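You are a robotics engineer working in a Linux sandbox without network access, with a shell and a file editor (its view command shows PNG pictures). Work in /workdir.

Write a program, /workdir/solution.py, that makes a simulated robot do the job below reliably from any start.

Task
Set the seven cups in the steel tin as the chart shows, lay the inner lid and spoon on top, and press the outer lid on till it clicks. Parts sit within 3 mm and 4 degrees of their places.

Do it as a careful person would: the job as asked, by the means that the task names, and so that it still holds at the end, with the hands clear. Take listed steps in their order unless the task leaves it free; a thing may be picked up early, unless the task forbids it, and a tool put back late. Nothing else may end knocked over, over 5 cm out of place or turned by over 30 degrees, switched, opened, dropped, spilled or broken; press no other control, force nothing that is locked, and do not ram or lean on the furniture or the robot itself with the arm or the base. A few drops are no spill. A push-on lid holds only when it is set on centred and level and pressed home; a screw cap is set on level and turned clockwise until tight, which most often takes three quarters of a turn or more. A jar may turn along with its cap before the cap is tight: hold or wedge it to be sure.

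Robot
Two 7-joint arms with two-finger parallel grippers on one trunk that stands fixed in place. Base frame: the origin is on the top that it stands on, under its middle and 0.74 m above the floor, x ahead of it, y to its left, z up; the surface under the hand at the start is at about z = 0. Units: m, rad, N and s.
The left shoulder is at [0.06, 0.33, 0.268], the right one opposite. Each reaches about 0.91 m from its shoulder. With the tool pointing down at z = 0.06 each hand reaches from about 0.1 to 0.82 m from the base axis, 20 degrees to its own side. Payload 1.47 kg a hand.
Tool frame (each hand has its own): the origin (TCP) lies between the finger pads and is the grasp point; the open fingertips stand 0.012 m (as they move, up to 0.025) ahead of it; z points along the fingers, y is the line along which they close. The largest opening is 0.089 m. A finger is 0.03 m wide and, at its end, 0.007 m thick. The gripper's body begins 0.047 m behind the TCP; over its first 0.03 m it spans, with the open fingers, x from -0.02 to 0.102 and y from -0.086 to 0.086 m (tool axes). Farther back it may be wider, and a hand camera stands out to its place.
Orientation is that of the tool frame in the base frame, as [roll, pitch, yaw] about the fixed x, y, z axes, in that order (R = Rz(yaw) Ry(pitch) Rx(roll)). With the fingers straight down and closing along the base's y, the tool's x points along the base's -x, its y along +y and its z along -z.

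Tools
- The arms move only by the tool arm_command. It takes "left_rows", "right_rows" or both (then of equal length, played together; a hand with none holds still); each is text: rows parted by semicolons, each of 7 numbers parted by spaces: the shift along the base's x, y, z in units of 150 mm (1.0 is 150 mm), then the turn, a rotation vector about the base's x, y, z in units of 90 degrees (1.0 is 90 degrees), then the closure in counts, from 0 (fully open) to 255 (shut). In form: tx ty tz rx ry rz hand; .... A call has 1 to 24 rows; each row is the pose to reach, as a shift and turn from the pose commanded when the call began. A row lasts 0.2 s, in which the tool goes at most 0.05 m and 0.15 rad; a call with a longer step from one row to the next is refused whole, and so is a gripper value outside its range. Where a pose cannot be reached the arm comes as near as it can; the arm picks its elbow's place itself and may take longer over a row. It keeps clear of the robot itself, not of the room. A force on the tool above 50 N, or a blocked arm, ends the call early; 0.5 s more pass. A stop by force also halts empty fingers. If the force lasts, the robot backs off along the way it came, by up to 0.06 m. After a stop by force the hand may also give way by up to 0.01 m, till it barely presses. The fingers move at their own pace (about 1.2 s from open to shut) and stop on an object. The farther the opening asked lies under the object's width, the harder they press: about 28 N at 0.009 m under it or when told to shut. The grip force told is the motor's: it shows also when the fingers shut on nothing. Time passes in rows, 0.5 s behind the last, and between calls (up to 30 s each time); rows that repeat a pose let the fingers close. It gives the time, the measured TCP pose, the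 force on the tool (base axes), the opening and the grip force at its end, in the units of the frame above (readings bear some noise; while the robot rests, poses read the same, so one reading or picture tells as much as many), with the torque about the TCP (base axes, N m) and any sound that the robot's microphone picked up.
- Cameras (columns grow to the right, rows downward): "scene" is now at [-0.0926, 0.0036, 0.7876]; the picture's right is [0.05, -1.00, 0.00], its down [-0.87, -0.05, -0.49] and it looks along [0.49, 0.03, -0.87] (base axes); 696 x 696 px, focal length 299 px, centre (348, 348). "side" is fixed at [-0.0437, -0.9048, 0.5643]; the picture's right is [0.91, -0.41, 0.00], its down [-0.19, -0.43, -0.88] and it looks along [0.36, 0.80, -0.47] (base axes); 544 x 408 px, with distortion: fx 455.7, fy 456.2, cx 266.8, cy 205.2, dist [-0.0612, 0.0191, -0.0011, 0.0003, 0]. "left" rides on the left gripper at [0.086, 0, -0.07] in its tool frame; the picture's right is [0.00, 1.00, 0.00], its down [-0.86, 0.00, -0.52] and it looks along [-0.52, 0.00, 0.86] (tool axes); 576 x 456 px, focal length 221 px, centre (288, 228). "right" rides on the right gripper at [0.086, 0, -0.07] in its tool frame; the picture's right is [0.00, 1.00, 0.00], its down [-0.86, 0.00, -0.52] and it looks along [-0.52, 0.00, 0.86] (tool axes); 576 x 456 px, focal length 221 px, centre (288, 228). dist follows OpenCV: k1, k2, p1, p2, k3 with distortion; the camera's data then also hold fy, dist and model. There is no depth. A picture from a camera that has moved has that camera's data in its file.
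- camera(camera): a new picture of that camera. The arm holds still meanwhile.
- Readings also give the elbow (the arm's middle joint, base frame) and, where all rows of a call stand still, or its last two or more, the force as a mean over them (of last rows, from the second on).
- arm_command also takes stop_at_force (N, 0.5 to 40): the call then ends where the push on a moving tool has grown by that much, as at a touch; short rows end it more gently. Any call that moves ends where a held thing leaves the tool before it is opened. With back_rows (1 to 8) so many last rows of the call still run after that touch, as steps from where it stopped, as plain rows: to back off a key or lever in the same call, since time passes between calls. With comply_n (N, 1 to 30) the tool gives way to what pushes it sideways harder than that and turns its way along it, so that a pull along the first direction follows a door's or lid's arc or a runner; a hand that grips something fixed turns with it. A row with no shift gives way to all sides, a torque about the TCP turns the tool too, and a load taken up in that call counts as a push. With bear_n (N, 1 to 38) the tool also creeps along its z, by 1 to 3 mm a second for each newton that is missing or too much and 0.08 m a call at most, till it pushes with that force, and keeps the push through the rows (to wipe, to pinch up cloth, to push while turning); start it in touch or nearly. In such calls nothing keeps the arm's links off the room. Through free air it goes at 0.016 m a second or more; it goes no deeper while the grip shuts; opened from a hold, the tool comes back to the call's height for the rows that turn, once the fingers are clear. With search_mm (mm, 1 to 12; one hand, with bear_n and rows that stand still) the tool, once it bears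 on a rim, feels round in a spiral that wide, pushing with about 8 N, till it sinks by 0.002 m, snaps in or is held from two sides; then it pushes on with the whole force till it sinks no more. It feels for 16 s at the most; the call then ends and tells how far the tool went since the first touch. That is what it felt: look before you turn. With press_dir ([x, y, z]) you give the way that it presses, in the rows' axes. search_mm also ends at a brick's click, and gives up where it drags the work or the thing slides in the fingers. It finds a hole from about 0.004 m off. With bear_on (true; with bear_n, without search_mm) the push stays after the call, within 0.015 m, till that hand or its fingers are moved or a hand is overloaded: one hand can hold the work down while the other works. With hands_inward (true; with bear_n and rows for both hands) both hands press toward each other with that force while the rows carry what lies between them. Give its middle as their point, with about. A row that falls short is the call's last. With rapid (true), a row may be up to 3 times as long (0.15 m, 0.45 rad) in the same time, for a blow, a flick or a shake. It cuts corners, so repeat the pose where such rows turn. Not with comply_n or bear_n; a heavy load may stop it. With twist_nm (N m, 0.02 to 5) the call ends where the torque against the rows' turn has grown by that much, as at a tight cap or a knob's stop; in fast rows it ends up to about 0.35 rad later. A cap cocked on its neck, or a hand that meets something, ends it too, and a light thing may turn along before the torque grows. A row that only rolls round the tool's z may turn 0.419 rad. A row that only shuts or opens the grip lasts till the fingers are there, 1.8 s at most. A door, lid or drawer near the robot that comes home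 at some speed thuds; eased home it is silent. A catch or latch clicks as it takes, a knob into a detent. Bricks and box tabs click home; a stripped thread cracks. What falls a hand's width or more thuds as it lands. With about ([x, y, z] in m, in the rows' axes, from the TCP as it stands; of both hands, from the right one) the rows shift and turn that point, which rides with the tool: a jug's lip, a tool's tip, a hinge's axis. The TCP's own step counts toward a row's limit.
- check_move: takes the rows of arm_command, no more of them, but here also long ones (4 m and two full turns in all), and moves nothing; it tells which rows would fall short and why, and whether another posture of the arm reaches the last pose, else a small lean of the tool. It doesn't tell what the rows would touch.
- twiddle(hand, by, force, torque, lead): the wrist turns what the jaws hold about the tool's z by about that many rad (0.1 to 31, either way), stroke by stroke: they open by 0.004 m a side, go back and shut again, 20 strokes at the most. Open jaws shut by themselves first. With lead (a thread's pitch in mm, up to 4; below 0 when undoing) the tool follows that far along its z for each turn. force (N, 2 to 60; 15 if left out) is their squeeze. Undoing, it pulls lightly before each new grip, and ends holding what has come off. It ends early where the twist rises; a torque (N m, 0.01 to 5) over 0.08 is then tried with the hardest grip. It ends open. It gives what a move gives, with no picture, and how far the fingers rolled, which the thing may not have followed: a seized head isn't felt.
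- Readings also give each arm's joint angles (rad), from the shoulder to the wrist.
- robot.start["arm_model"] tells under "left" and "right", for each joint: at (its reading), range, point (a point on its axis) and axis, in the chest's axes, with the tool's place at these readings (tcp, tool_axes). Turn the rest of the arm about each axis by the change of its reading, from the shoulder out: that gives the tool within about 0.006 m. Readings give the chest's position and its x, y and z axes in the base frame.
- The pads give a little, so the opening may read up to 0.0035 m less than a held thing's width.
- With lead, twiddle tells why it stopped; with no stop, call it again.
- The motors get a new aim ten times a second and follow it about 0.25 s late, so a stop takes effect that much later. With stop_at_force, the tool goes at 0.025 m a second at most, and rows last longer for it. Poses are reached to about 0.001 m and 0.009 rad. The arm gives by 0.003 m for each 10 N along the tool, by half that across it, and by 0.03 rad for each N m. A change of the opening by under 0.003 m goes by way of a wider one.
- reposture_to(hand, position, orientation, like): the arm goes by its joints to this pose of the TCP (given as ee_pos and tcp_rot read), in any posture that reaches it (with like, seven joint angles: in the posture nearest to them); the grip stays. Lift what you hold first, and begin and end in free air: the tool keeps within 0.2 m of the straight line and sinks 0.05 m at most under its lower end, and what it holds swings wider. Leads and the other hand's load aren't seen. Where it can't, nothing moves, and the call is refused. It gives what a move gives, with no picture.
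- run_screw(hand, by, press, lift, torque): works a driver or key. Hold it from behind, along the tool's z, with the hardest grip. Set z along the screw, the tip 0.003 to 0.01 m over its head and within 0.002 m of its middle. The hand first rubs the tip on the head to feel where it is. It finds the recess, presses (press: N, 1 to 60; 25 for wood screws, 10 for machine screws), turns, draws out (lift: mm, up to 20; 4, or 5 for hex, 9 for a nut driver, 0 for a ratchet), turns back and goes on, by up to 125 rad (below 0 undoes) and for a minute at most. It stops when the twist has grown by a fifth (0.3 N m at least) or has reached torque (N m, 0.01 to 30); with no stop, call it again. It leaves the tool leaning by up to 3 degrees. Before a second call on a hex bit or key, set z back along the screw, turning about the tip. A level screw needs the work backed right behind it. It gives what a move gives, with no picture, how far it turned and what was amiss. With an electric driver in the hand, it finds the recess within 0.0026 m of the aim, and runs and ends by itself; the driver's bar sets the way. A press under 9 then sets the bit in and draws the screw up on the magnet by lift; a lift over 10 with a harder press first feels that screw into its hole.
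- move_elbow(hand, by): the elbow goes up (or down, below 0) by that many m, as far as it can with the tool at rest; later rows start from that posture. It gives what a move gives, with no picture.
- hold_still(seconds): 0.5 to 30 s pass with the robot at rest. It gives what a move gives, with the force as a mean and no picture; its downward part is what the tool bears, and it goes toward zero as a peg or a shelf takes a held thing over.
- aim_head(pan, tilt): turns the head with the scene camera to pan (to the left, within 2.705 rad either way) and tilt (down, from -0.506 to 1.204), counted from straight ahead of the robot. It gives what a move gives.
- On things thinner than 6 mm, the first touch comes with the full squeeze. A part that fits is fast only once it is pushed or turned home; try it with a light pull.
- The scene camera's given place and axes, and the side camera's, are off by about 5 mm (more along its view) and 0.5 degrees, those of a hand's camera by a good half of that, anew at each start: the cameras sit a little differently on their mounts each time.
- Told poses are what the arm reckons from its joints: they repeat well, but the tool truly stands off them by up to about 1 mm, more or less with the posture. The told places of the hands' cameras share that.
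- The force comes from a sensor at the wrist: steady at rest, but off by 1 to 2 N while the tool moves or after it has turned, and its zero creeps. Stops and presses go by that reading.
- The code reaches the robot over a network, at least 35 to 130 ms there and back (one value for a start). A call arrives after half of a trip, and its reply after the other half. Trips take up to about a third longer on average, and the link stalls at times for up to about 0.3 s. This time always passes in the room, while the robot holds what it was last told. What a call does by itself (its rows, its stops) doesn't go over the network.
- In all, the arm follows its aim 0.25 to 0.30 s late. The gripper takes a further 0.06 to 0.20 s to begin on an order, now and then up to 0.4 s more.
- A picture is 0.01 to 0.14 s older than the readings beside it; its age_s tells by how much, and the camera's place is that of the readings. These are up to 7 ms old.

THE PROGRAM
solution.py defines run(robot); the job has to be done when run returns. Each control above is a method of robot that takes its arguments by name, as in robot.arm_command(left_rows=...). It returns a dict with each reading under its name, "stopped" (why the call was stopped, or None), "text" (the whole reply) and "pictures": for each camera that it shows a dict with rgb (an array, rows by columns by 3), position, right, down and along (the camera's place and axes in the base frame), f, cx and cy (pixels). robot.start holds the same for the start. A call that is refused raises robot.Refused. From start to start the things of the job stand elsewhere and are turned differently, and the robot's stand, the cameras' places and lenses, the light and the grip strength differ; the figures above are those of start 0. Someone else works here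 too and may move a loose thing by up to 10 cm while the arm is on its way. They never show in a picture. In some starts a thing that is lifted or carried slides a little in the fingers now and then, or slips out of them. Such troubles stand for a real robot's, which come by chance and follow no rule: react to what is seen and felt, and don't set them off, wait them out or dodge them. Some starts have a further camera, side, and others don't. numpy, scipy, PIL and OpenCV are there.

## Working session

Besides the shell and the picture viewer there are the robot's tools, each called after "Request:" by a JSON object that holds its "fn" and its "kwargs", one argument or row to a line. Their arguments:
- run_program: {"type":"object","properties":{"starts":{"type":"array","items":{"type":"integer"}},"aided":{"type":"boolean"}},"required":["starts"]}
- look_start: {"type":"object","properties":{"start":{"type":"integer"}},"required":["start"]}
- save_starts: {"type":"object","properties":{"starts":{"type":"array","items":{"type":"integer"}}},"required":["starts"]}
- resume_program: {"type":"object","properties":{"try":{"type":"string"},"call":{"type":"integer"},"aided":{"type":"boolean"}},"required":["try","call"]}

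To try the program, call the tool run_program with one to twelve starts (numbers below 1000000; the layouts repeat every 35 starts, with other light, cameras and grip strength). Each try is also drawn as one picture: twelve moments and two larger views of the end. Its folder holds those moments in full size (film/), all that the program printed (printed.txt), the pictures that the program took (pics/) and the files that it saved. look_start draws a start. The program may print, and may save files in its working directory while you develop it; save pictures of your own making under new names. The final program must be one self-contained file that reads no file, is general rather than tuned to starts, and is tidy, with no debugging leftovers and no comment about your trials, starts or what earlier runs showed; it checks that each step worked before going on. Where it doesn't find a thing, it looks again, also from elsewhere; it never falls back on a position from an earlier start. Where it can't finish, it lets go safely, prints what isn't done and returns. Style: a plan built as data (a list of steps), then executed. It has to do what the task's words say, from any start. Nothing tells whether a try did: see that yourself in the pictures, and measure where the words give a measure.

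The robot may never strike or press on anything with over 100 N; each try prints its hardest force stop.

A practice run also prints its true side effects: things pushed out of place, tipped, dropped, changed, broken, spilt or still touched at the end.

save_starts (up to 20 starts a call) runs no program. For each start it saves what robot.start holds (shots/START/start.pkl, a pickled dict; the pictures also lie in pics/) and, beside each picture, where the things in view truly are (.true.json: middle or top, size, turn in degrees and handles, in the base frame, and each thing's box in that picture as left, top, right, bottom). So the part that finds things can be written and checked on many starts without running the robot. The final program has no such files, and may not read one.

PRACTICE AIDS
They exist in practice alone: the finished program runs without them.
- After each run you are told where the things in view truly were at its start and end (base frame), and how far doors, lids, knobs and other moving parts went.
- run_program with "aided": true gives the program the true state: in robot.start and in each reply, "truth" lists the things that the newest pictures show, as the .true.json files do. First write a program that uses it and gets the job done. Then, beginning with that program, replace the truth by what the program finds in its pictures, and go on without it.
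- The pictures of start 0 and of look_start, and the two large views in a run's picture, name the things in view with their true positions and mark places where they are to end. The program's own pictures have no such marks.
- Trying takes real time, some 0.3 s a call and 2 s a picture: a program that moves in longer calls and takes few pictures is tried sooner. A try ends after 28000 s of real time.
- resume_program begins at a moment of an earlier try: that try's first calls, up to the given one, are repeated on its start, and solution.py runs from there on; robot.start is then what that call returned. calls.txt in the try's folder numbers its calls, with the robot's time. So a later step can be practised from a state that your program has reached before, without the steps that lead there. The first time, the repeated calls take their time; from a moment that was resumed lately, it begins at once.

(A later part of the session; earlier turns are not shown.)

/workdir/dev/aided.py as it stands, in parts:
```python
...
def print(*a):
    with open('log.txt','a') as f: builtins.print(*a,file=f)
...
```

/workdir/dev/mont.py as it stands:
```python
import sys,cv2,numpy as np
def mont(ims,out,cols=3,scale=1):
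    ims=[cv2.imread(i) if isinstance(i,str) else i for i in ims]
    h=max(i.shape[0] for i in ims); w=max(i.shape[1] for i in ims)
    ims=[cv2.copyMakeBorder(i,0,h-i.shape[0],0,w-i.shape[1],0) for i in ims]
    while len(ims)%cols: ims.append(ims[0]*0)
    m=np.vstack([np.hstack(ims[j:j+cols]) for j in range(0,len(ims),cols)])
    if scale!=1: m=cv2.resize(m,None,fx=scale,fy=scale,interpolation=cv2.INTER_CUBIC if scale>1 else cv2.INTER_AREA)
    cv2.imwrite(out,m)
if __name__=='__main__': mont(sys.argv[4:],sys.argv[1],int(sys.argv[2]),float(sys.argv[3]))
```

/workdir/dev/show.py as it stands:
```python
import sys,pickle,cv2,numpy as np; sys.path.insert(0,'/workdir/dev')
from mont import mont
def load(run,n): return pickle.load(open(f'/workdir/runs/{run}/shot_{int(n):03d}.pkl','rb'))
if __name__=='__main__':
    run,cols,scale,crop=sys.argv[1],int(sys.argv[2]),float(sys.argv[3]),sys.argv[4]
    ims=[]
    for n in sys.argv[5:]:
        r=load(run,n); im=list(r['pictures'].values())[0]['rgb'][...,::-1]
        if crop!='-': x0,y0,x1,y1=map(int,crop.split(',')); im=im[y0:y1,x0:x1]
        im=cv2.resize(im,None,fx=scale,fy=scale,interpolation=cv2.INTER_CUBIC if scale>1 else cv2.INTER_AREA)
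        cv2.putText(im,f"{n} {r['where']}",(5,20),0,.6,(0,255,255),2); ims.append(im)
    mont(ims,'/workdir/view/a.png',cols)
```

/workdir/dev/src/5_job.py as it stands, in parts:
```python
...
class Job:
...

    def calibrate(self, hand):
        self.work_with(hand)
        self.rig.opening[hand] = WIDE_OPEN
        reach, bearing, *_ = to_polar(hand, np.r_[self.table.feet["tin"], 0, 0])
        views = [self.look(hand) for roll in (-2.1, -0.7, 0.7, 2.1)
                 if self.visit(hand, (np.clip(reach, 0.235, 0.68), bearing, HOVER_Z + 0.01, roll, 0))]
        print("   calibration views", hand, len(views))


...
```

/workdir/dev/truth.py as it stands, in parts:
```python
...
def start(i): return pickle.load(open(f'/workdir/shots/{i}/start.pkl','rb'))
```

View /workdir/view/a.png

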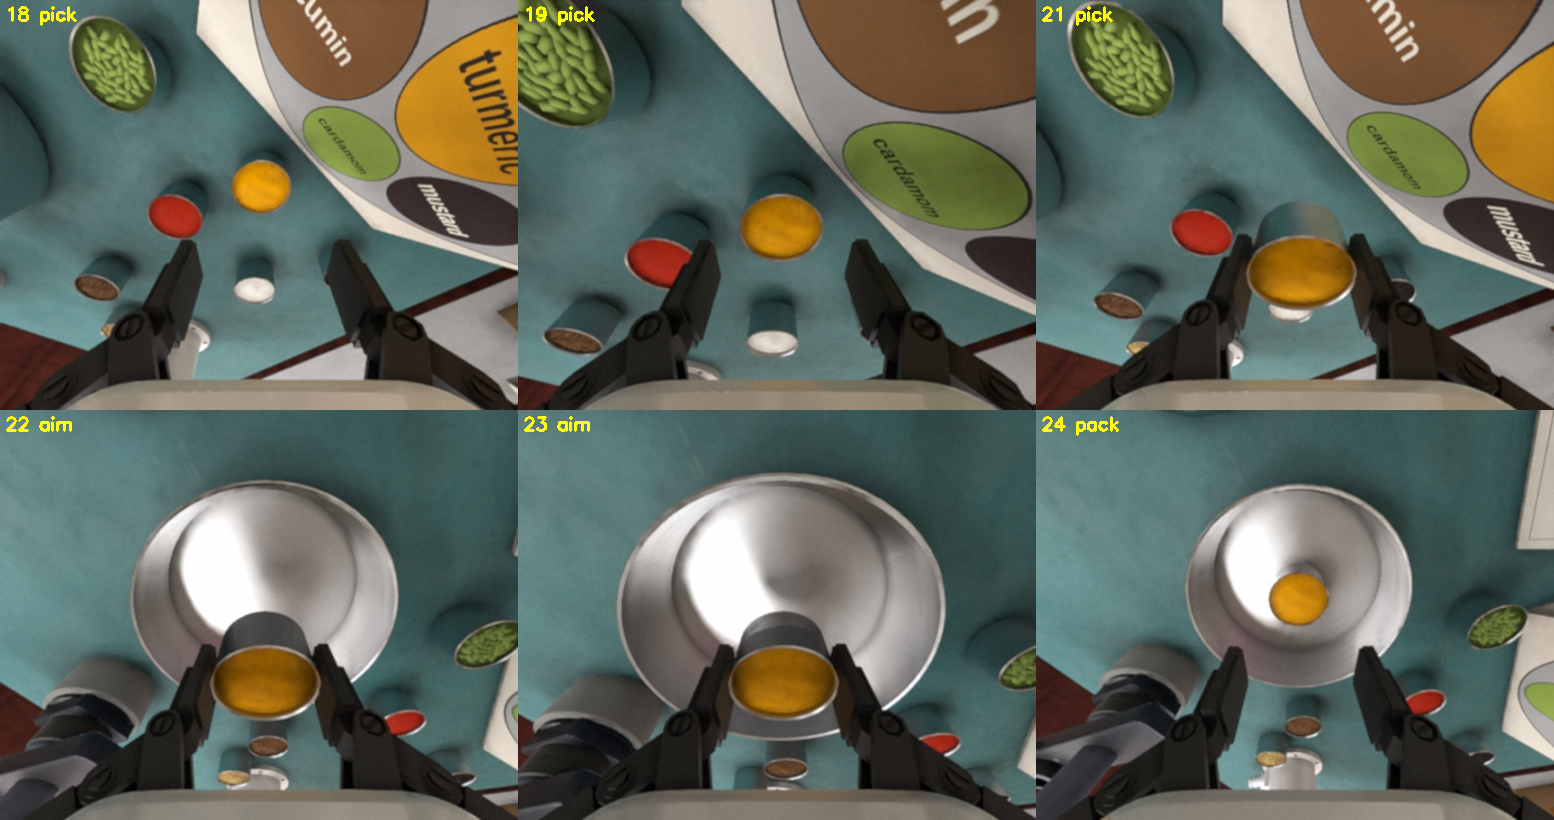

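Request:
{"fn": "run_program", "kwargs": {
  "starts": [2,19,28,33,8,5],
  "aided": true
}}

```text
start 2: the program ran to its end; ended at 585 s after 497 calls; force stops 0; side effects: none; picture: runs/014_start2/film.png
truly, at the start (base frame, m): steel spice tin middle [0.277, -0.16, 0.032], turned -98.0 degrees; turmeric cup middle [0.351, -0.446, 0.018], turned -159.0 degrees; chili cup middle [0.252, -0.335, 0.018], turned -157.0 degrees; coriander cup middle [0.051, -0.437, 0.018], turned -122.0 degrees; mustard seed cup middle [0.226, -0.6, 0.018], turned -107.0 degrees; cardamom cup middle [0.426, -0.335, 0.018], turned -38.0 degrees; cumin cup middle [0.426, -0.201, 0.018], turned 178.0 degrees; salt cup middle [0.426, -0.568, 0.018], turned 164.0 degrees; inner lid middle [0.34, 0.335, 0.01], turned -87.0 degrees; brass spoon middle [0.464, -0.101, 0.007], turned -125.0 degrees; outer lid middle [0.33, 0.083, 0.018], turned -97.0 degrees; leaflet middle [0.614, -0.061, 0.133], turned -90.0 degrees; orange panel middle [0.28, -1.079, 0.064], turned -90.0 degrees
truly, at the end (base frame, m): steel spice tin middle [0.278, -0.162, 0.032], turned -98.0 degrees; turmeric cup middle [0.278, -0.161, 0.022], turned -98.0 degrees; chili cup middle [0.337, -0.161, 0.022], turned -119.0 degrees; coriander cup middle [0.307, -0.214, 0.022], turned -99.0 degrees; mustard seed cup middle [0.247, -0.213, 0.022], turned 20.0 degrees; cardamom cup middle [0.218, -0.161, 0.022], turned -39.0 degrees; cumin cup middle [0.248, -0.108, 0.022], turned -69.0 degrees; salt cup middle [0.308, -0.109, 0.022], turned -108.0 degrees; inner lid middle [0.279, -0.16, 0.05], turned -154.0 degrees; brass spoon middle [0.23, -0.161, 0.05], turned -89.0 degrees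; outer lid middle [0.278, -0.162, 0.071], turned -119.0 degrees

start 19: the program ran to its end; ended at 598 s after 509 calls; force stops 0; side effects: none; picture: runs/014_start19/film.png
truly, at the start (base frame, m): steel spice tin middle [0.333, 0.121, 0.032], turned -136.0 degrees; turmeric cup middle [0.154, -0.114, 0.018], turned -40.0 degrees; chili cup middle [0.02, 0.183, 0.018], turned 44.0 degrees; coriander cup middle [0.286, -0.054, 0.018], turned -137.0 degrees; mustard seed cup middle [0.149, 0.031, 0.018], turned 117.0 degrees; cardamom cup middle [-0.029, -0.226, 0.018], turned 157.0 degrees; cumin cup middle [0.104, -0.21, 0.018], turned -62.0 degrees; salt cup middle [0.017, -0.117, 0.018], turned -6.0 degrees; inner lid middle [0.75, 0.403, 0.01], turned 46.0 degrees; brass spoon middle [0.563, 0.149, 0.007], turned 57.0 degrees; outer lid middle [0.472, 0.341, 0.018], turned -102.0 degrees; leaflet middle [0.611, -0.034, 0.133], turned -133.0 degrees; spice chart middle [0.309, -0.346, 0.133], turned -134.0 degrees
truly, at the end (base frame, m): steel spice tin middle [0.333, 0.121, 0.032], turned -136.0 degrees; turmeric cup middle [0.332, 0.121, 0.022], turned -48.0 degrees; chili cup middle [0.375, 0.079, 0.022], turned -158.0 degrees; coriander cup middle [0.319, 0.065, 0.022], turned -113.0 degrees; mustard seed cup middle [0.275, 0.106, 0.022], turned 60.0 degrees; cardamom cup middle [0.291, 0.163, 0.022], turned 145.0 degrees; cumin cup middle [0.348, 0.179, 0.022], turned -68.0 degrees; salt cup middle [0.391, 0.138, 0.022], turned 41.0 degrees; inner lid middle [0.333, 0.121, 0.05], turned 2.0 degrees; brass spoon middle [0.297, 0.156, 0.05], turned -134.0 degrees; outer lid middle [0.333, 0.121, 0.071], turned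 -140.0 degrees; spice chart middle [0.309, -0.346, 0.133], turned -134.0 degrees

start 28: the program ran to its end; ended at 740 s after 568 calls; force stops 0; side effects: none; picture: runs/014_start28/film.png
truly, at the start (base frame, m): steel spice tin middle [0.14, -0.153, 0.032], turned -89.0 degrees; turmeric cup middle [0.325, -0.217, 0.018], turned -157.0 degrees; chili cup middle [0.424, -0.55, 0.018], turned -52.0 degrees; coriander cup middle [0.426, -0.453, 0.018], turned 75.0 degrees; mustard seed cup middle [0.209, -0.304, 0.018], turned -115.0 degrees; cardamom cup middle [0.335, -0.316, 0.018], turned -157.0 degrees; cumin cup middle [0.249, -0.408, 0.018], turned 70.0 degrees; salt cup middle [0.229, -0.56, 0.018], turned -91.0 degrees; inner lid middle [0.296, 0.34, 0.01], turned -171.0 degrees; brass spoon middle [0.45, 0.168, 0.007], turned 88.0 degrees; outer lid middle [0.213, 0.086, 0.018], turned -64.0 degrees; leaflet middle [0.599, -0.026, 0.133], turned -86.0 degrees; orange panel middle [0.28, -1.079, 0.064], turned -90.0 degrees
truly, at the end (base frame, m): steel spice tin middle [0.14, -0.154, 0.032], turned -89.0 degrees; turmeric cup middle [0.141, -0.154, 0.022], turned -150.0 degrees; chili cup middle [0.199, -0.153, 0.022], turned -14.0 degrees; coriander cup middle [0.171, -0.205, 0.022], turned 121.0 degrees; mustard seed cup middle [0.11, -0.206, 0.022], turned 5.0 degrees; cardamom cup middle [0.082, -0.152, 0.022], turned -65.0 degrees; cumin cup middle [0.11, -0.102, 0.022], turned 24.0 degrees; salt cup middle [0.169, -0.101, 0.022], turned 21.0 degrees; inner lid middle [0.14, -0.154, 0.05], turned 137.0 degrees; brass spoon middle [0.091, -0.153, 0.05], turned -90.0 degrees; outer lid middle [0.14, -0.154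, 0.071], turned -56.0 degrees

start 33: the program ran to its end; ended at 604 s after 493 calls; force stops 0; side effects: none; picture: runs/014_start33/film.png
truly, at the start (base frame, m): steel spice tin middle [0.25, 0.005, 0.032], turned -90.0 degrees; turmeric cup middle [0.288, -0.36, 0.018], turned -77.0 degrees; chili cup middle [0.386, -0.481, 0.018], turned -144.0 degrees; coriander cup middle [0.099, 0.058, 0.018], turned -120.0 degrees; mustard seed cup middle [0.059, -0.148, 0.018], turned 63.0 degrees; cardamom cup middle [0.199, -0.327, 0.018], turned -106.0 degrees; cumin cup middle [0.363, -0.175, 0.018], turned 144.0 degrees; salt cup middle [0.249, -0.204, 0.018], turned -106.0 degrees; inner lid middle [0.27, 0.496, 0.01], turned 60.0 degrees; brass spoon middle [0.395, -0.08, 0.007], turned -20.0 degrees; outer lid middle [0.252, 0.239, 0.018], turned -80.0 degrees; leaflet middle [0.55, 0.096, 0.133], turned -91.0 degrees; spice chart middle [0.557, -0.277, 0.133], turned -93.0 degrees
truly, at the end (base frame, m): steel spice tin middle [0.25, 0.005, 0.032], turned -90.0 degrees; turmeric cup middle [0.25, 0.005, 0.022], turned -9.0 degrees; chili cup middle [0.311, 0.003, 0.022], turned -124.0 degrees; coriander cup middle [0.278, -0.048, 0.022], turned -100.0 degrees; mustard seed cup middle [0.217, -0.045, 0.022], turned -23.0 degrees; cardamom cup middle [0.19, 0.009, 0.022], turned -118.0 degrees; cumin cup middle [0.225, 0.058, 0.022], turned -129.0 degrees; salt cup middle [0.283, 0.055, 0.022], turned -148.0 degrees; inner lid middle [0.251, 0.005, 0.05], turned -37.0 degrees; brass spoon middle [0.201, 0.008, 0.05], turned -92.0 degrees; outer lid middle [0.25, 0.005, 0.071], turned -117.0 degrees; steelware carton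 middle [0.58, 0.495, 0.08], turned -88.0 degrees

start 8: the program ran to its end; ended at 584 s after 482 calls; force stops 0; side effects: none; picture: runs/014_start8/film.png
truly, at the start (base frame, m): steel spice tin middle [0.278, -0.133, 0.032], turned -87.0 degrees; turmeric cup middle [0.303, -0.517, 0.018], turned 80.0 degrees; chili cup middle [0.18, -0.422, 0.018], turned -162.0 degrees; coriander cup middle [0.491, -0.31, 0.018], turned -162.0 degrees; mustard seed cup middle [0.427, -0.489, 0.018], turned -97.0 degrees; cardamom cup middle [0.077, -0.213, 0.018], turned -58.0 degrees; cumin cup middle [0.358, -0.401, 0.018], turned -145.0 degrees; salt cup middle [0.27, -0.305, 0.018], turned -45.0 degrees; inner lid middle [0.364, 0.318, 0.01], turned 89.0 degrees; brass spoon middle [0.413, -0.107, 0.007], turned -75.0 degrees; outer lid middle [0.27, 0.1, 0.018], turned 5.0 degrees; spice chart middle [0.586, -0.513, 0.133], turned -87.0 degrees; leaflet middle [0.581, -0.018, 0.133], turned -86.0 degrees
truly, at the end (base frame, m): steel spice tin middle [0.278, -0.133, 0.032], turned -87.0 degrees; turmeric cup middle [0.278, -0.132, 0.022], turned 162.0 degrees; chili cup middle [0.338, -0.13, 0.022], turned -107.0 degrees; coriander cup middle [0.311, -0.183, 0.022], turned 61.0 degrees; mustard seed cup middle [0.253, -0.187, 0.022], turned 3.0 degrees; cumin cup middle [0.248, -0.083, 0.022], turned -8.0 degrees; salt cup middle [0.307, -0.079, 0.022], turned -126.0 degrees; inner lid middle [0.279, -0.132, 0.05], turned 21.0 degrees; brass spoon middle [0.23, -0.136, 0.05], turned -86.0 degrees; outer lid middle [0.278, -0.133, 0.071], turned -18.0 degrees

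start 5: the program ran to its end; ended at 584 s after 526 calls; force stops 0; side effects: none; picture: runs/014_start5/film.png
truly, at the start (base frame, m): steel spice tin middle [0.204, -0.028, 0.032], turned -172.0 degrees; turmeric cup middle [0.341, -0.435, 0.018], turned -144.0 degrees; chili cup middle [0.41, -0.335, 0.018], turned 36.0 degrees; coriander cup middle [0.313, -0.244, 0.018], turned 11.0 degrees; mustard seed cup middle [0.218, -0.311, 0.018], turned 62.0 degrees; cardamom cup middle [0.372, -0.062, 0.018], turned -91.0 degrees; cumin cup middle [0.411, -0.231, 0.018], turned -152.0 degrees; salt cup middle [0.138, -0.183, 0.018], turned -103.0 degrees; inner lid middle [0.237, 0.491, 0.01], turned -8.0 degrees; brass spoon middle [0.395, 0.05, 0.007], turned 37.0 degrees; outer lid middle [0.306, 0.234, 0.018], turned -64.0 degrees; leaflet middle [0.617, 0.162, 0.133], turned -90.0 degrees; spice chart middle [0.616, -0.237, 0.133], turned -90.0 degrees
truly, at the end (base frame, m): steel spice tin middle [0.204, -0.028, 0.032], turned -172.0 degrees; turmeric cup middle [0.205, -0.029, 0.022], turned -52.0 degrees; chili cup middle [0.264, -0.029, 0.022], turned 57.0 degrees; coriander cup middle [0.234, -0.081, 0.022], turned 110.0 degrees; mustard seed cup middle [0.175, -0.079, 0.022], turned -3.0 degrees; cardamom cup middle [0.145, -0.028, 0.022], turned -129.0 degrees; cumin cup middle [0.175, 0.023, 0.022], turned -48.0 degrees; salt cup middle [0.235, 0.023, 0.022], turned 153.0 degrees; inner lid middle [0.204, -0.029, 0.05], turned -120.0 degrees; brass spoon middle [0.155, -0.028, 0.05], turned -89.0 degrees; outer lid middle [0.204, -0.028, 0.071], turned -113.0 degrees
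```

```bash
cd /workdir && for s in 2 19 28 33 8 5; do echo "== $s"; grep -v "^      no" runs/014_start$s/log.txt | grep -E "MOVED|SLID|:|calib|real" | cut -c1-170; done; python dev/show.py 012_start15 3 0.9 - 89 90 92 93 94 95 96 97 98
```

```text
== 2
   calibration views left 4
   calibration views right 4
   SLID 99 outer lid [ 0.5 -1.9  1. ] 0 0.03
real 383
== 19
   calibration views left 4
   calibration views right 4
   SLID 83 inner lid [-0.6  1.1  1.9] 0 0.0216
   SLID 84 inner lid [-1.1  1.1  1.5] 0 0.0216
   SLID 90 spoon [-2.4 -0.8  0.7] 1 0.0268
   SLID 91 spoon [-2.9 -0.5  1.6] 1 0.0268
real 383
== 28
   calibration views left 4
   calibration views right 4
   SLID 89 inner lid [ 0.  -1.7  1.3] 0 0.0213
real 477
== 33
   calibration views left 4
   calibration views right 4
real 392
== 8
   calibration views left 4
   calibration views right 4
real 379
== 5
   calibration views left 4
   calibration views right 4
   MOVED 22 chili [ 0.41  -0.335  0.   ] [ 0.45  -0.395  0.   ] 0 130.8
130.8 chili: the chili is not where it was
523.8 outer lid: the outer lid did not go down into its place
real 381
```

View /workdir/view/a.png

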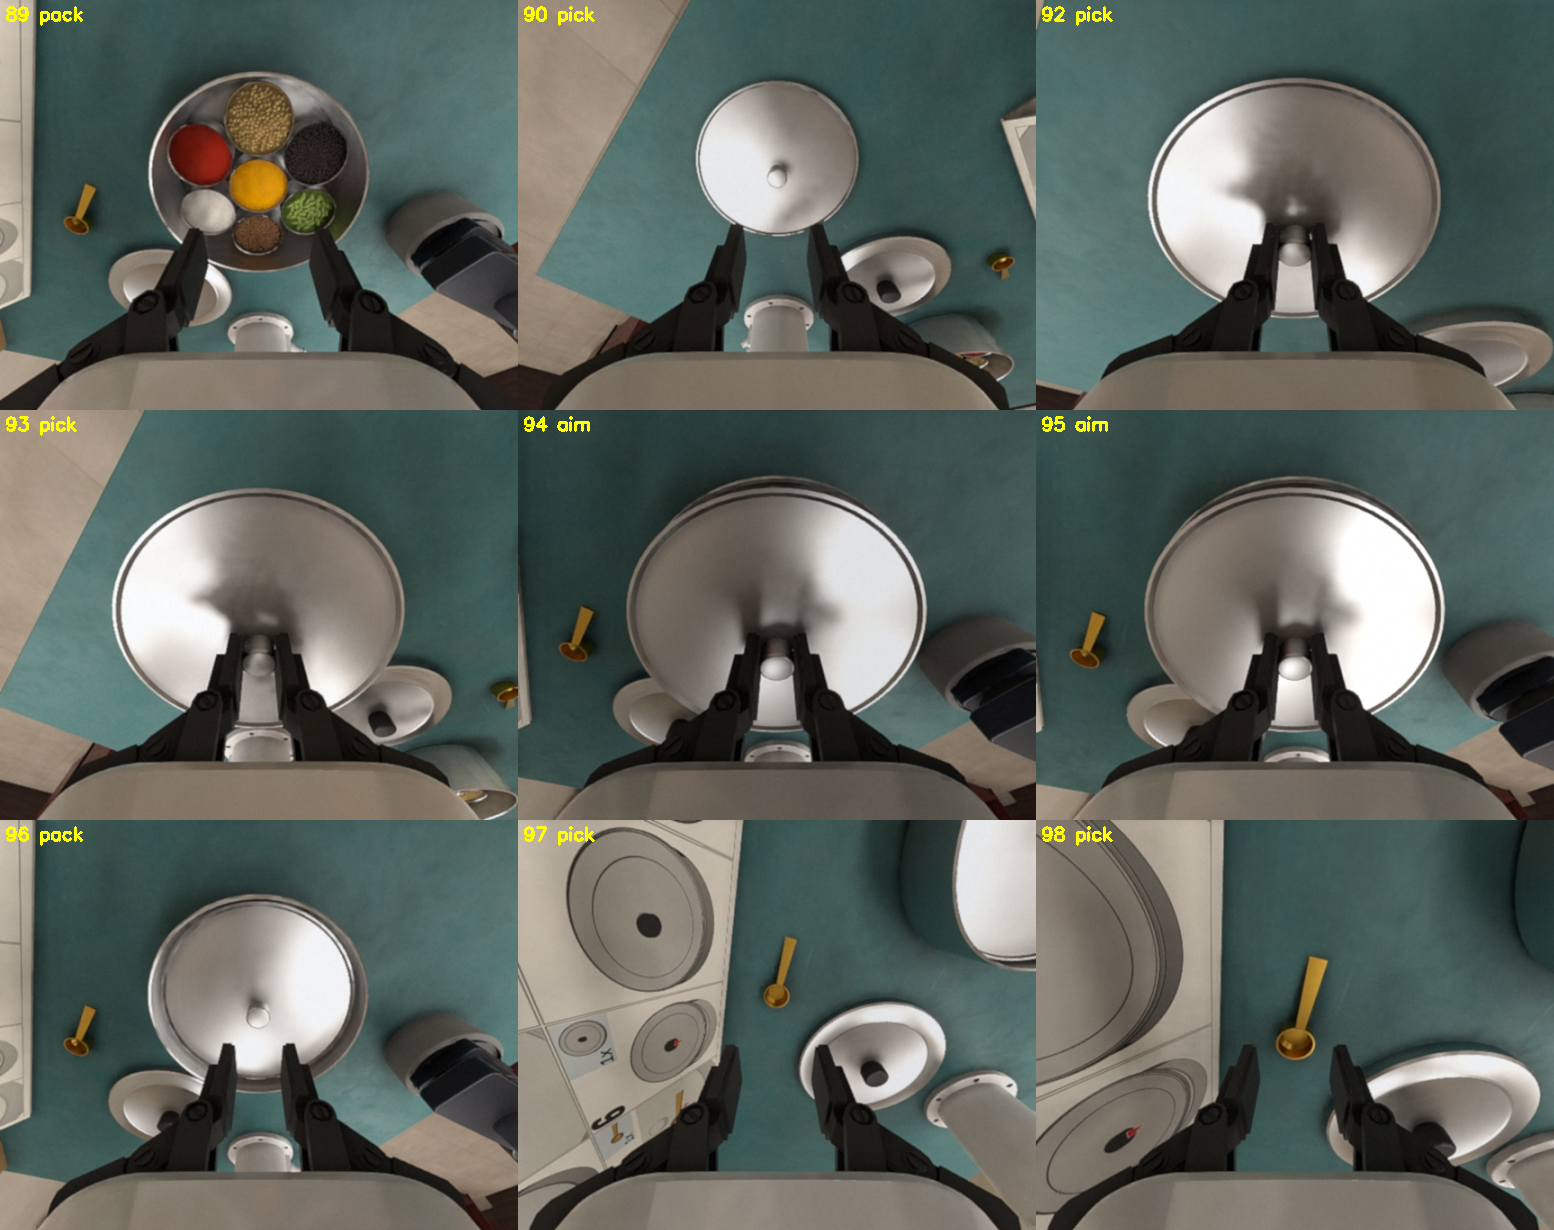

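```bash
cd /workdir && tail -12 runs/014_start5/log.txt; grep gap runs/014_start*/log.txt | awk '{print $1,$3,$4}' | tr '\n' ' ' | sed 's/runs.014_//g; s/.log.txt://g; s/True//g' | cut -c1-1200; python dev/show.py 012_start15 3 0.9 - 100 101 102 103 105 108 109 110 111
```

```text
   gap -0.2 True
   result inner lid [1. 0.] 0.04 462.0
   spoon left [0.377 0.036 0.028 0.896 0.   ] [ 0.154 -0.006  0.071 -1.321  0.   ] None
   gap 0.3 True
   result spoon [-48.4  22.5] 0.043 495.8
   outer lid left [0.306 0.234 0.039 5.89  0.   ] [ 0.204 -0.028  0.092  5.105  0.   ] None
   gap 4.8 True
523.8 outer lid: the outer lid did not go down into its place
   outer lid left [0.276 0.174 0.039 5.629 0.   ] [ 0.204 -0.028  0.092  5.105  0.   ] None
   gap 1.3 True
   result outer lid [0. 0.] 0.053 574.0
real 381
start19 -0.1  start19 -0.5  start19 0.1  start19 0.1  start19 8.4  start19 7.6  start19 8.2  start19 -0.6  start19 -0.7  start19 2.1  start2 -0.0  start2 -0.0  start2 0.1  start2 0.2  start2 9.0  start2 8.6  start2 8.1  start2 -0.1  start2 -0.1  start2 0.9  start28 -0.3  start28 0.1  start28 0.1  start28 -0.4  start28 8.2  start28 9.0  start28 9.5  start28 -0.6  start28 0.2  start28 1.9  start33 -0.1  start33 -0.1  start33 0.4  start33 0.2  start33 8.4  start33 7.8  start33 8.7  start33 0.3  start33 0.5  start33 1.7  start5 0.2  start5 0.3  start5 0.2  start5 -0.1  start5 7.9  start5 8.2  start5 8.3  start5 -0.2  start5 0.3  start5 4.8  start5 1.3  start8 0.2  start8 0.1  start8 0.1  start8 0.3  start8 8.5  start8 7.5  start8 8.4  start8 -0.2  start8 0.3  start8 0.8  
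```

View /workdir/view/a.png

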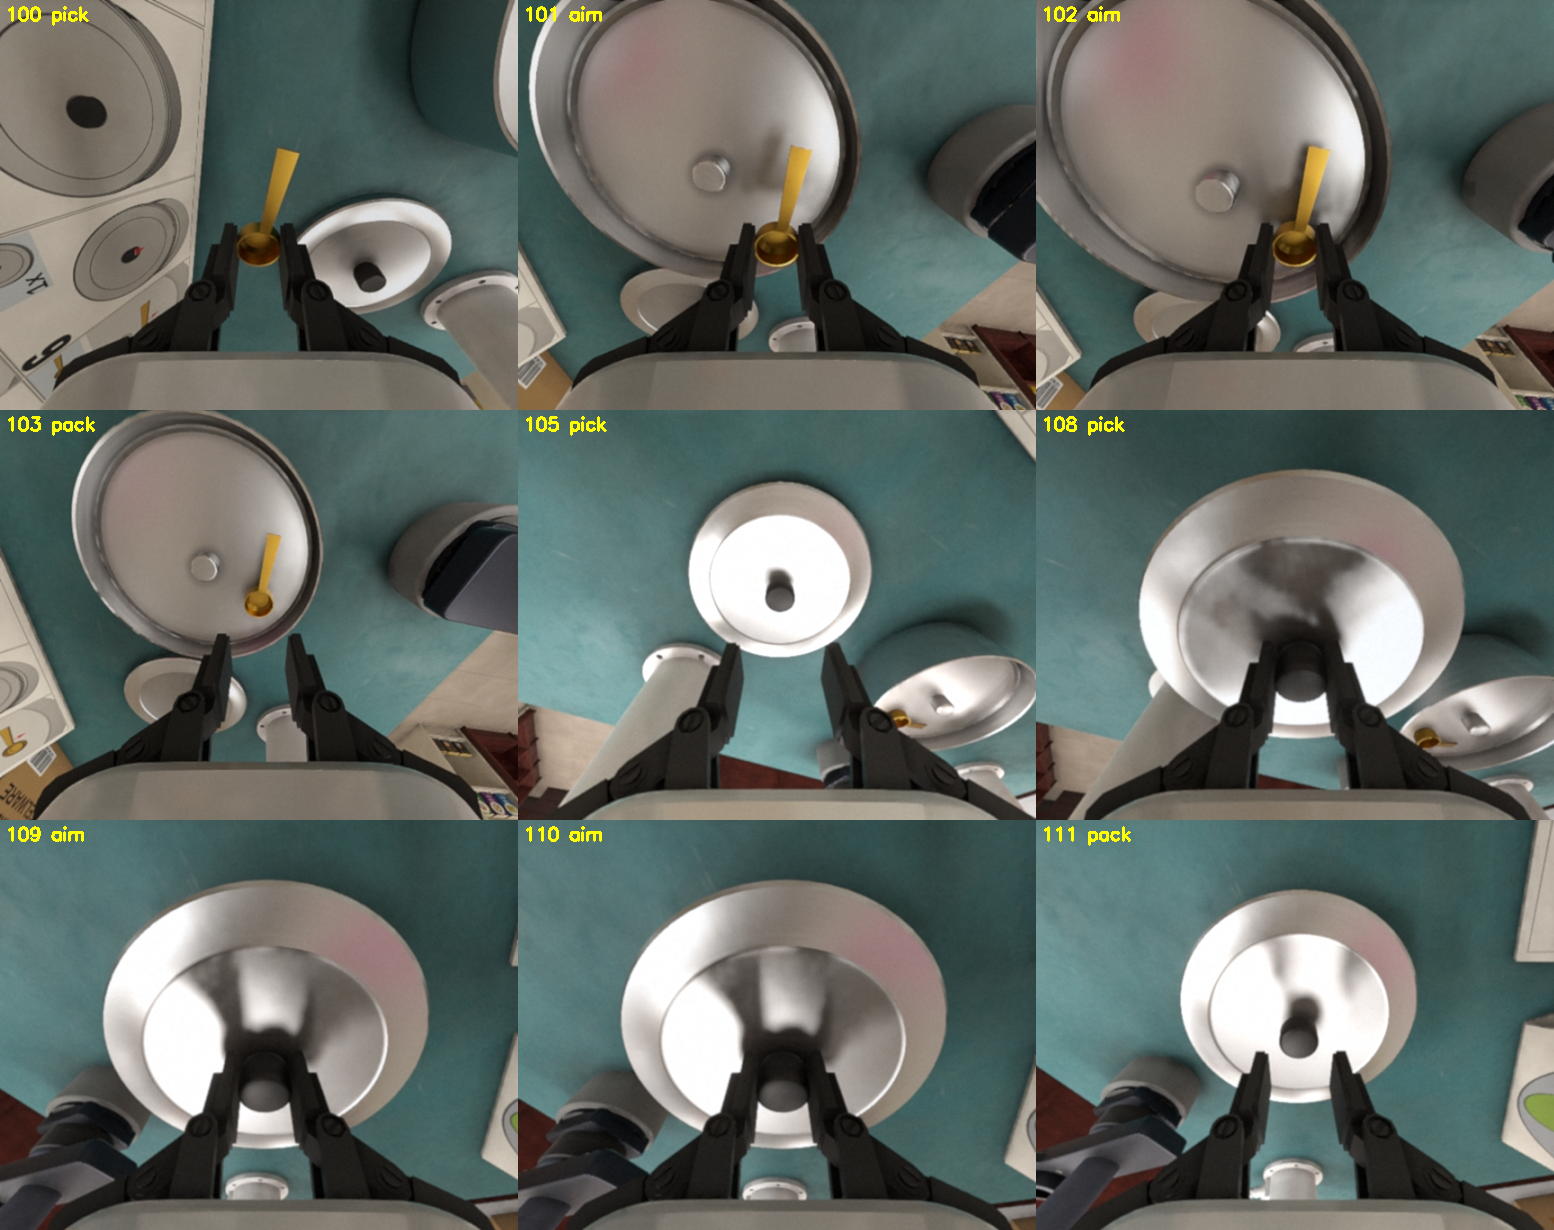

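Request:
{"fn": "look_start", "kwargs": {
  "start": 5
}}

```text
time_s: 0.0
left_ee_pos: [0.3652, 0.1413, 0.3065]
left_tcp_rot: [-3.141, 0.0, -3.14]
left_wrist_force: [0.0, 0.0, 0.0]
left_wrist_torque: [0.0, 0.0, 0.0]
left_gripper_width: 0.0888
left_gripper_force: 0.1
left_joint angles: [1.07, -0.454, -0.419, 2.21, -0.183, 1.354, -2.41]
left_elbow: [0.0382, 0.415, 0.5522]
right_ee_pos: [0.3342, -0.2033, 0.3546]
right_tcp_rot: [3.141, 0.0, -3.14]
right_wrist_force: [0.0, 0.0, 0.0]
right_wrist_torque: [0.0, 0.0, 0.0]
right_gripper_width: 0.0888
right_gripper_force: 0.0
right_joint angles: [1.08, -0.675, -0.431, 2.199, -0.265, 1.573, -2.407]
right_elbow: [0.0109, -0.4691, 0.526]
chest position: [-0.0001, -0.0001, 0.2681]
chest axes: [[1.0, 0.0004, 0.0], [-0.0004, 1.0, 0.0], [0.0, 0.0, 1.0]]
head pan, tilt: [0.148, 1.138]
pictures: runs/015_start5/pics/000_scene.png, runs/015_start5/pics/000_right.png, runs/015_start5/pics/000_left.png, runs/015_start5/pics/000_side.png
```

View /workdir/runs/015_start5/pics/000_scene.png

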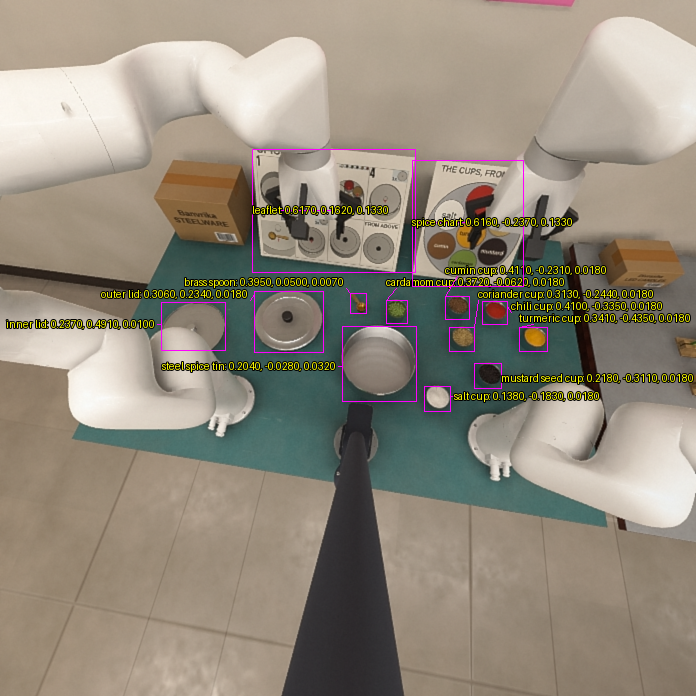

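View /workdir/runs/014_start5/film.png

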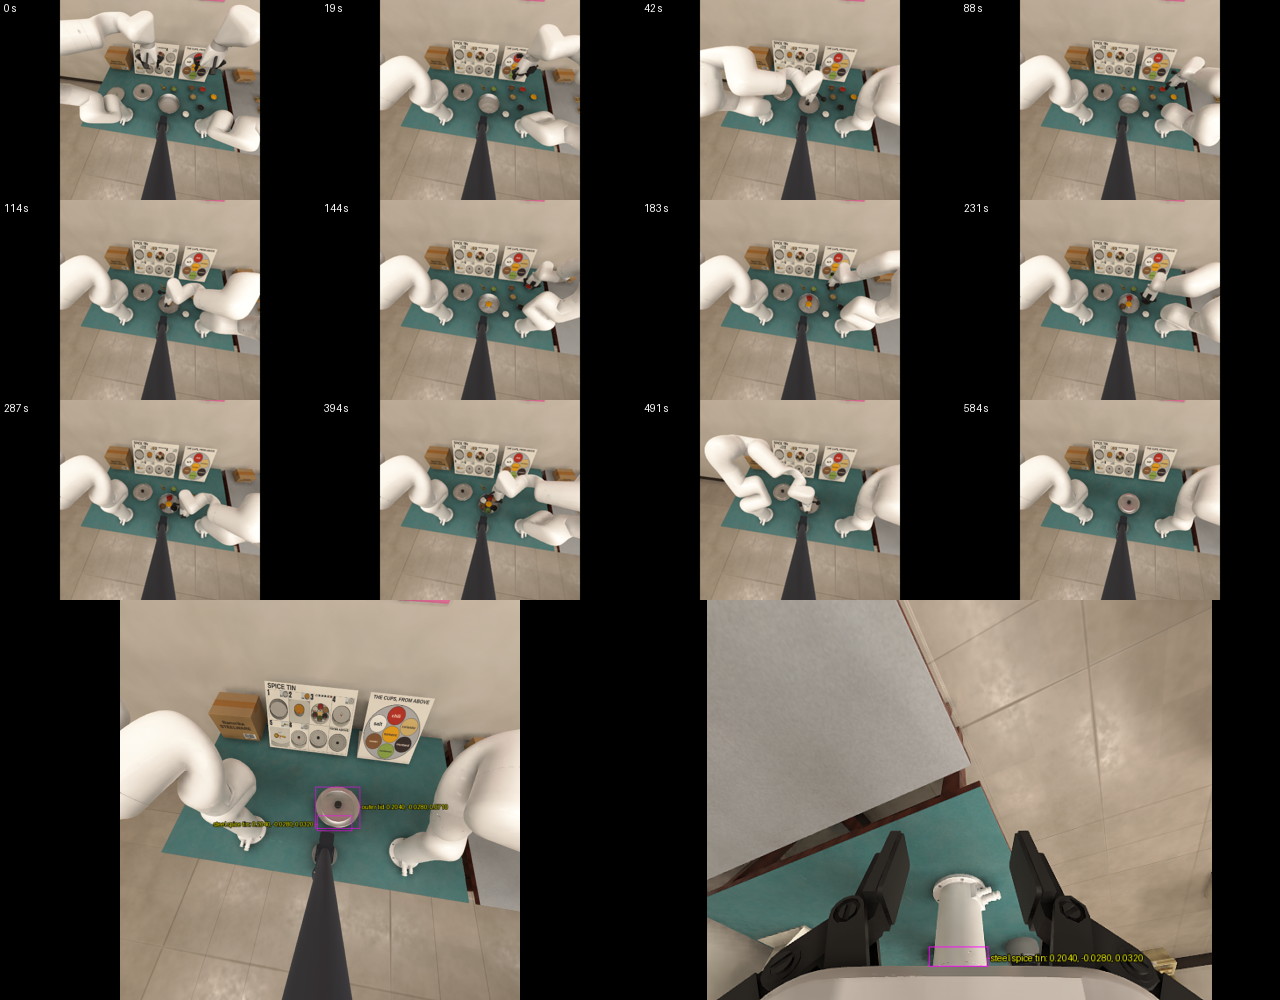

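```bash
cd /workdir && cat dev/truth.py && python - <<'E'
import sys; sys.path.insert(0,'dev')
import json,glob
for s in range(35):
    T={}
    for f in glob.glob(f'shots/{s}/pics/*.true.json'):
        d=json.load(open(f))
        for t in (d if isinstance(d,list) else d.get('things',d)): T[t['name']]=t
    print(s,[T[n]['yaw'] if n in T else None for n in('steel spice tin','spice chart','leaflet')],end=' | ')
print(); print(T['steel spice tin']); print(T['spice chart']); print(T['brass spoon'])
E
```

```text
import json,glob,pickle
def truth(i):
    T={}
    for f in glob.glob(f'/workdir/shots/{i}/pics/*.true.json'):
        for t in json.load(open(f))['things']:
            T.setdefault(t['name'],t)
    return T
def start(i): return pickle.load(open(f'/workdir/shots/{i}/start.pkl','rb'))
0 [-94.0, -85.0, -90.0] | 1 [91.0, -87.0, -88.0] | 2 [-98.0, None, -90.0] | 3 [-4.0, -90.0, -87.0] | 4 [-82.0, -90.0, -89.0] | 5 [-172.0, -90.0, -90.0] | 6 [-95.0, None, -90.0] | 7 [-92.0, -90.0, -92.0] | 8 [-87.0, -87.0, -86.0] | 9 [21.0, -91.0, -90.0] | 10 [-85.0, -90.0, -89.0] | 11 [-88.0, -90.0, -91.0] | 12 [-87.0, -90.0, -89.0] | 13 [-90.0, -91.0, -89.0] | 14 [-89.0, None, -90.0] | 15 [-24.0, -90.0, -91.0] | 16 [-89.0, -92.0, -89.0] | 17 [-94.0, -90.0, -90.0] | 18 [172.0, -90.0, -90.0] | 19 [-136.0, -134.0, -133.0] | 20 [-91.0, -90.0, -91.0] | 21 [2.0, -101.0, -91.0] | 22 [-93.0, -90.0, -90.0] | 23 [-90.0, -90.0, -89.0] | 24 [115.0, -91.0, -90.0] | 25 [20.0, -90.0, -91.0] | 26 [6.0, -90.0, -94.0] | 27 [180.0, -91.0, -90.0] | 28 [-89.0, None, -86.0] | 29 [-99.0, -90.0, -89.0] | 30 [-88.0, -90.0, -90.0] | 31 [-91.0, -91.0, -96.0] | 32 [-90.0, -90.0, -90.0] | 33 [-90.0, -93.0, -91.0] | 34 [174.0, -91.0, -90.0] | 
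{'name': 'steel spice tin', 'centre': [0.276, -0.133, 0.032], 'size': [0.185, 0.185, 0.063], 'yaw': 174.0, 'tilt': 0, 'foot_top_z': [0.0, 0.063], 'box': [77, 0, 300, 87]}
{'name': 'spice chart', 'centre': [0.599, -0.404, 0.133], 'size': [0.27, 0.193, 0.265], 'yaw': -91.0, 'tilt': 0, 'foot_top_z': [0.0, 0.265], 'box': [0, 198, 155, 442]}
{'name': 'brass spoon', 'centre': [0.419, -0.096, 0.007], 'size': [0.072, 0.027, 0.013], 'yaw': 90.0, 'tilt': 0, 'foot_top_z': [0.0, 0.013], 'box': [224, 123, 284, 148]}
```

```bash
cd /workdir && cat > dev/data.py <<'E'
import glob,pickle,numpy as np
NAMES={'steel spice tin':'tin','inner lid':'inner lid','outer lid':'outer lid','brass spoon':'spoon','mustard seed cup':'mustard',**{s+' cup':s for s in ("turmeric", "chili", "coriander", "cardamom", "cumin", "salt")}}
RUNS=['012_start15','014_start2','014_start19','014_start28','014_start33','014_start8','014_start5']
def shots(run):
    for f in sorted(glob.glob(f'/workdir/runs/{run}/shot_*.pkl')):
        r=pickle.load(open(f,'rb')); r['n']=int(f[-7:-4]); r['cam'],r['pic']=list(r['pictures'].items())[0]
        r['T']={}
        for t in r.get('truth',[]):
            n=NAMES.get(t['name'],t['name']); ft=np.array([*t['centre'][:2],t['foot_top_z'][0]])
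            if n=='spoon': a=np.radians(t['yaw']); ft[:2]-=0.0225*np.array([np.cos(a),np.sin(a)])
            r['T'][n]=dict(t,foot=ft)
        yield r
def proj(p,P):
    d=np.asarray(P)-p['position']; z=d@np.array(p['along'])
    return np.stack([p['cx']+p['f']*(d@np.array(p['right']))/z,p['cy']+p['f']*(d@np.array(p['down']))/z],-1)
E
python - <<'E'
import sys; sys.path.insert(0,'dev')
from data import *; from mont import mont; import cv2
ims=[]
for run in ['014_start2','014_start33','014_start5']:
    last={}
    for r in shots(run):
        if r['where']=='aim' and r['load'][0] in('turmeric','chili','coriander','mustard','cardamom','cumin','salt'): last[r['load'][0]]=r
    for n in('chili','salt','mustard','coriander','cumin'):
        r=last[n]; c=proj(r['pic'],r['T'][n]['foot']+[0,0,.036]).astype(int)
        im=r['pic']['rgb'][c[1]-70:c[1]+55,c[0]-75:c[0]+75,::-1]
        ims.append(cv2.resize(im,None,fx=2.4,fy=2.4,interpolation=cv2.INTER_CUBIC))
mont(ims,'view/a.png',5)
E
```

```text
(no output)
```

View /workdir/view/a.png

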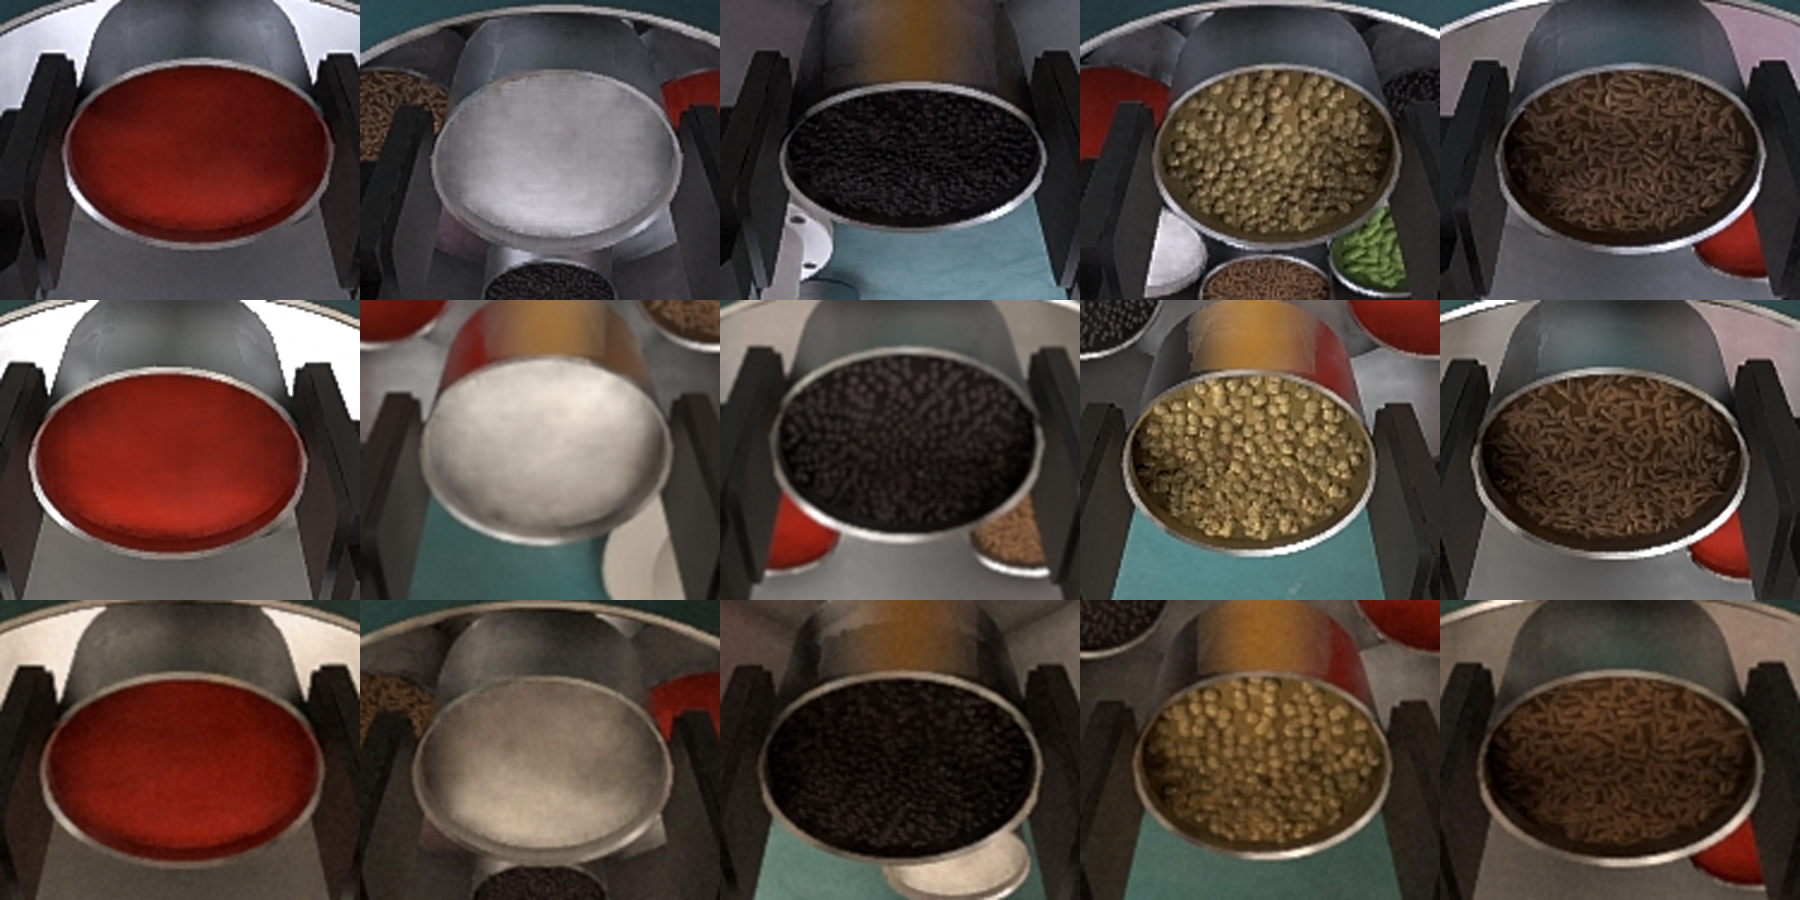

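```bash
cd /workdir && python - <<'E'
import sys; sys.path.insert(0,'dev')
from truth import *
import collections
c=collections.Counter()
for s in range(35):
    for k,p in start(s)['pictures'].items(): c[k,tuple(sorted(p)),p['rgb'].shape,round(p['f']) if k in('left','right') else 0,p['cx'],p['cy']] += k!='side'
for k,v in c.items():
    if v: print(k,v)
from data import *; from mont import mont; import cv2
# polar strips of rims using truth
ims=[]
def strip(p,c,R,w=0.008):
    a=np.linspace(0,2*np.pi,540); rho=R+np.linspace(w,-w,97)
    P=np.stack([c[0]+rho[:,None]*np.cos(a),c[1]+rho[:,None]*np.sin(a),c[2]+0*rho[:,None]*a],-1)
    uv=(proj(p,P)-.5).astype('f4'); im=cv2.remap(p['rgb'][...,::-1].copy(),uv[...,0],uv[...,1],cv2.INTER_CUBIC)
    im[48,::12]=(0,255,255); return im
for run in ['014_start2','014_start33','014_start5']:
    S=list(shots(run)); row=[]
    def get(where,part,k=0,load=None):
        return [r for r in S if r['where']==where and (load is None or (r['load'] and r['load'][0]==load)) and part in r['T']][k]
    for r,part,R,h in [(get('calibrate','tin') if any(r['where']=='calibrate' for r in S) else S[7],'tin',.0925,.063),(get('aim','tin',1,'turmeric'),'tin',.0925,.063),(get('aim','tin',1,'spoon'),'tin',.0925,.063),
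        (get('pick','inner lid',0,'inner lid'),'inner lid',.0875,.003),(get('aim','inner lid',1,'inner lid'),'inner lid',.0875,.003),(get('pick','outer lid',0,'outer lid'),'outer lid',.097,.010),(get('aim','outer lid',1,'outer lid'),'outer lid',.097,.010),
        (get('aim','salt',1,'salt'),'salt',.0285,.036),(get('aim','mustard',1,'mustard'),'mustard',.0285,.036)]:
        im=strip(r['pic'],r['T'][part]['foot']+[0,0,h],R); cv2.putText(im,f"{r['n']} {part}",(5,14),0,.5,(0,255,255),1); row.append(cv2.copyMakeBorder(im,2,2,2,2,0))
    ims.append(np.vstack(row))
cv2.imwrite('view/a.png',np.hstack(ims))
E
```

```text
('scene', ('age_s', 'along', 'cx', 'cy', 'down', 'f', 'position', 'rgb', 'right'), (696, 696, 3), 0, 348.0, 348.0) 35
('right', ('age_s', 'along', 'cx', 'cy', 'down', 'f', 'position', 'rgb', 'right'), (456, 576, 3), 221, 288.0, 228.0) 35
('left', ('age_s', 'along', 'cx', 'cy', 'down', 'f', 'position', 'rgb', 'right'), (456, 576, 3), 221, 288.0, 228.0) 35
```

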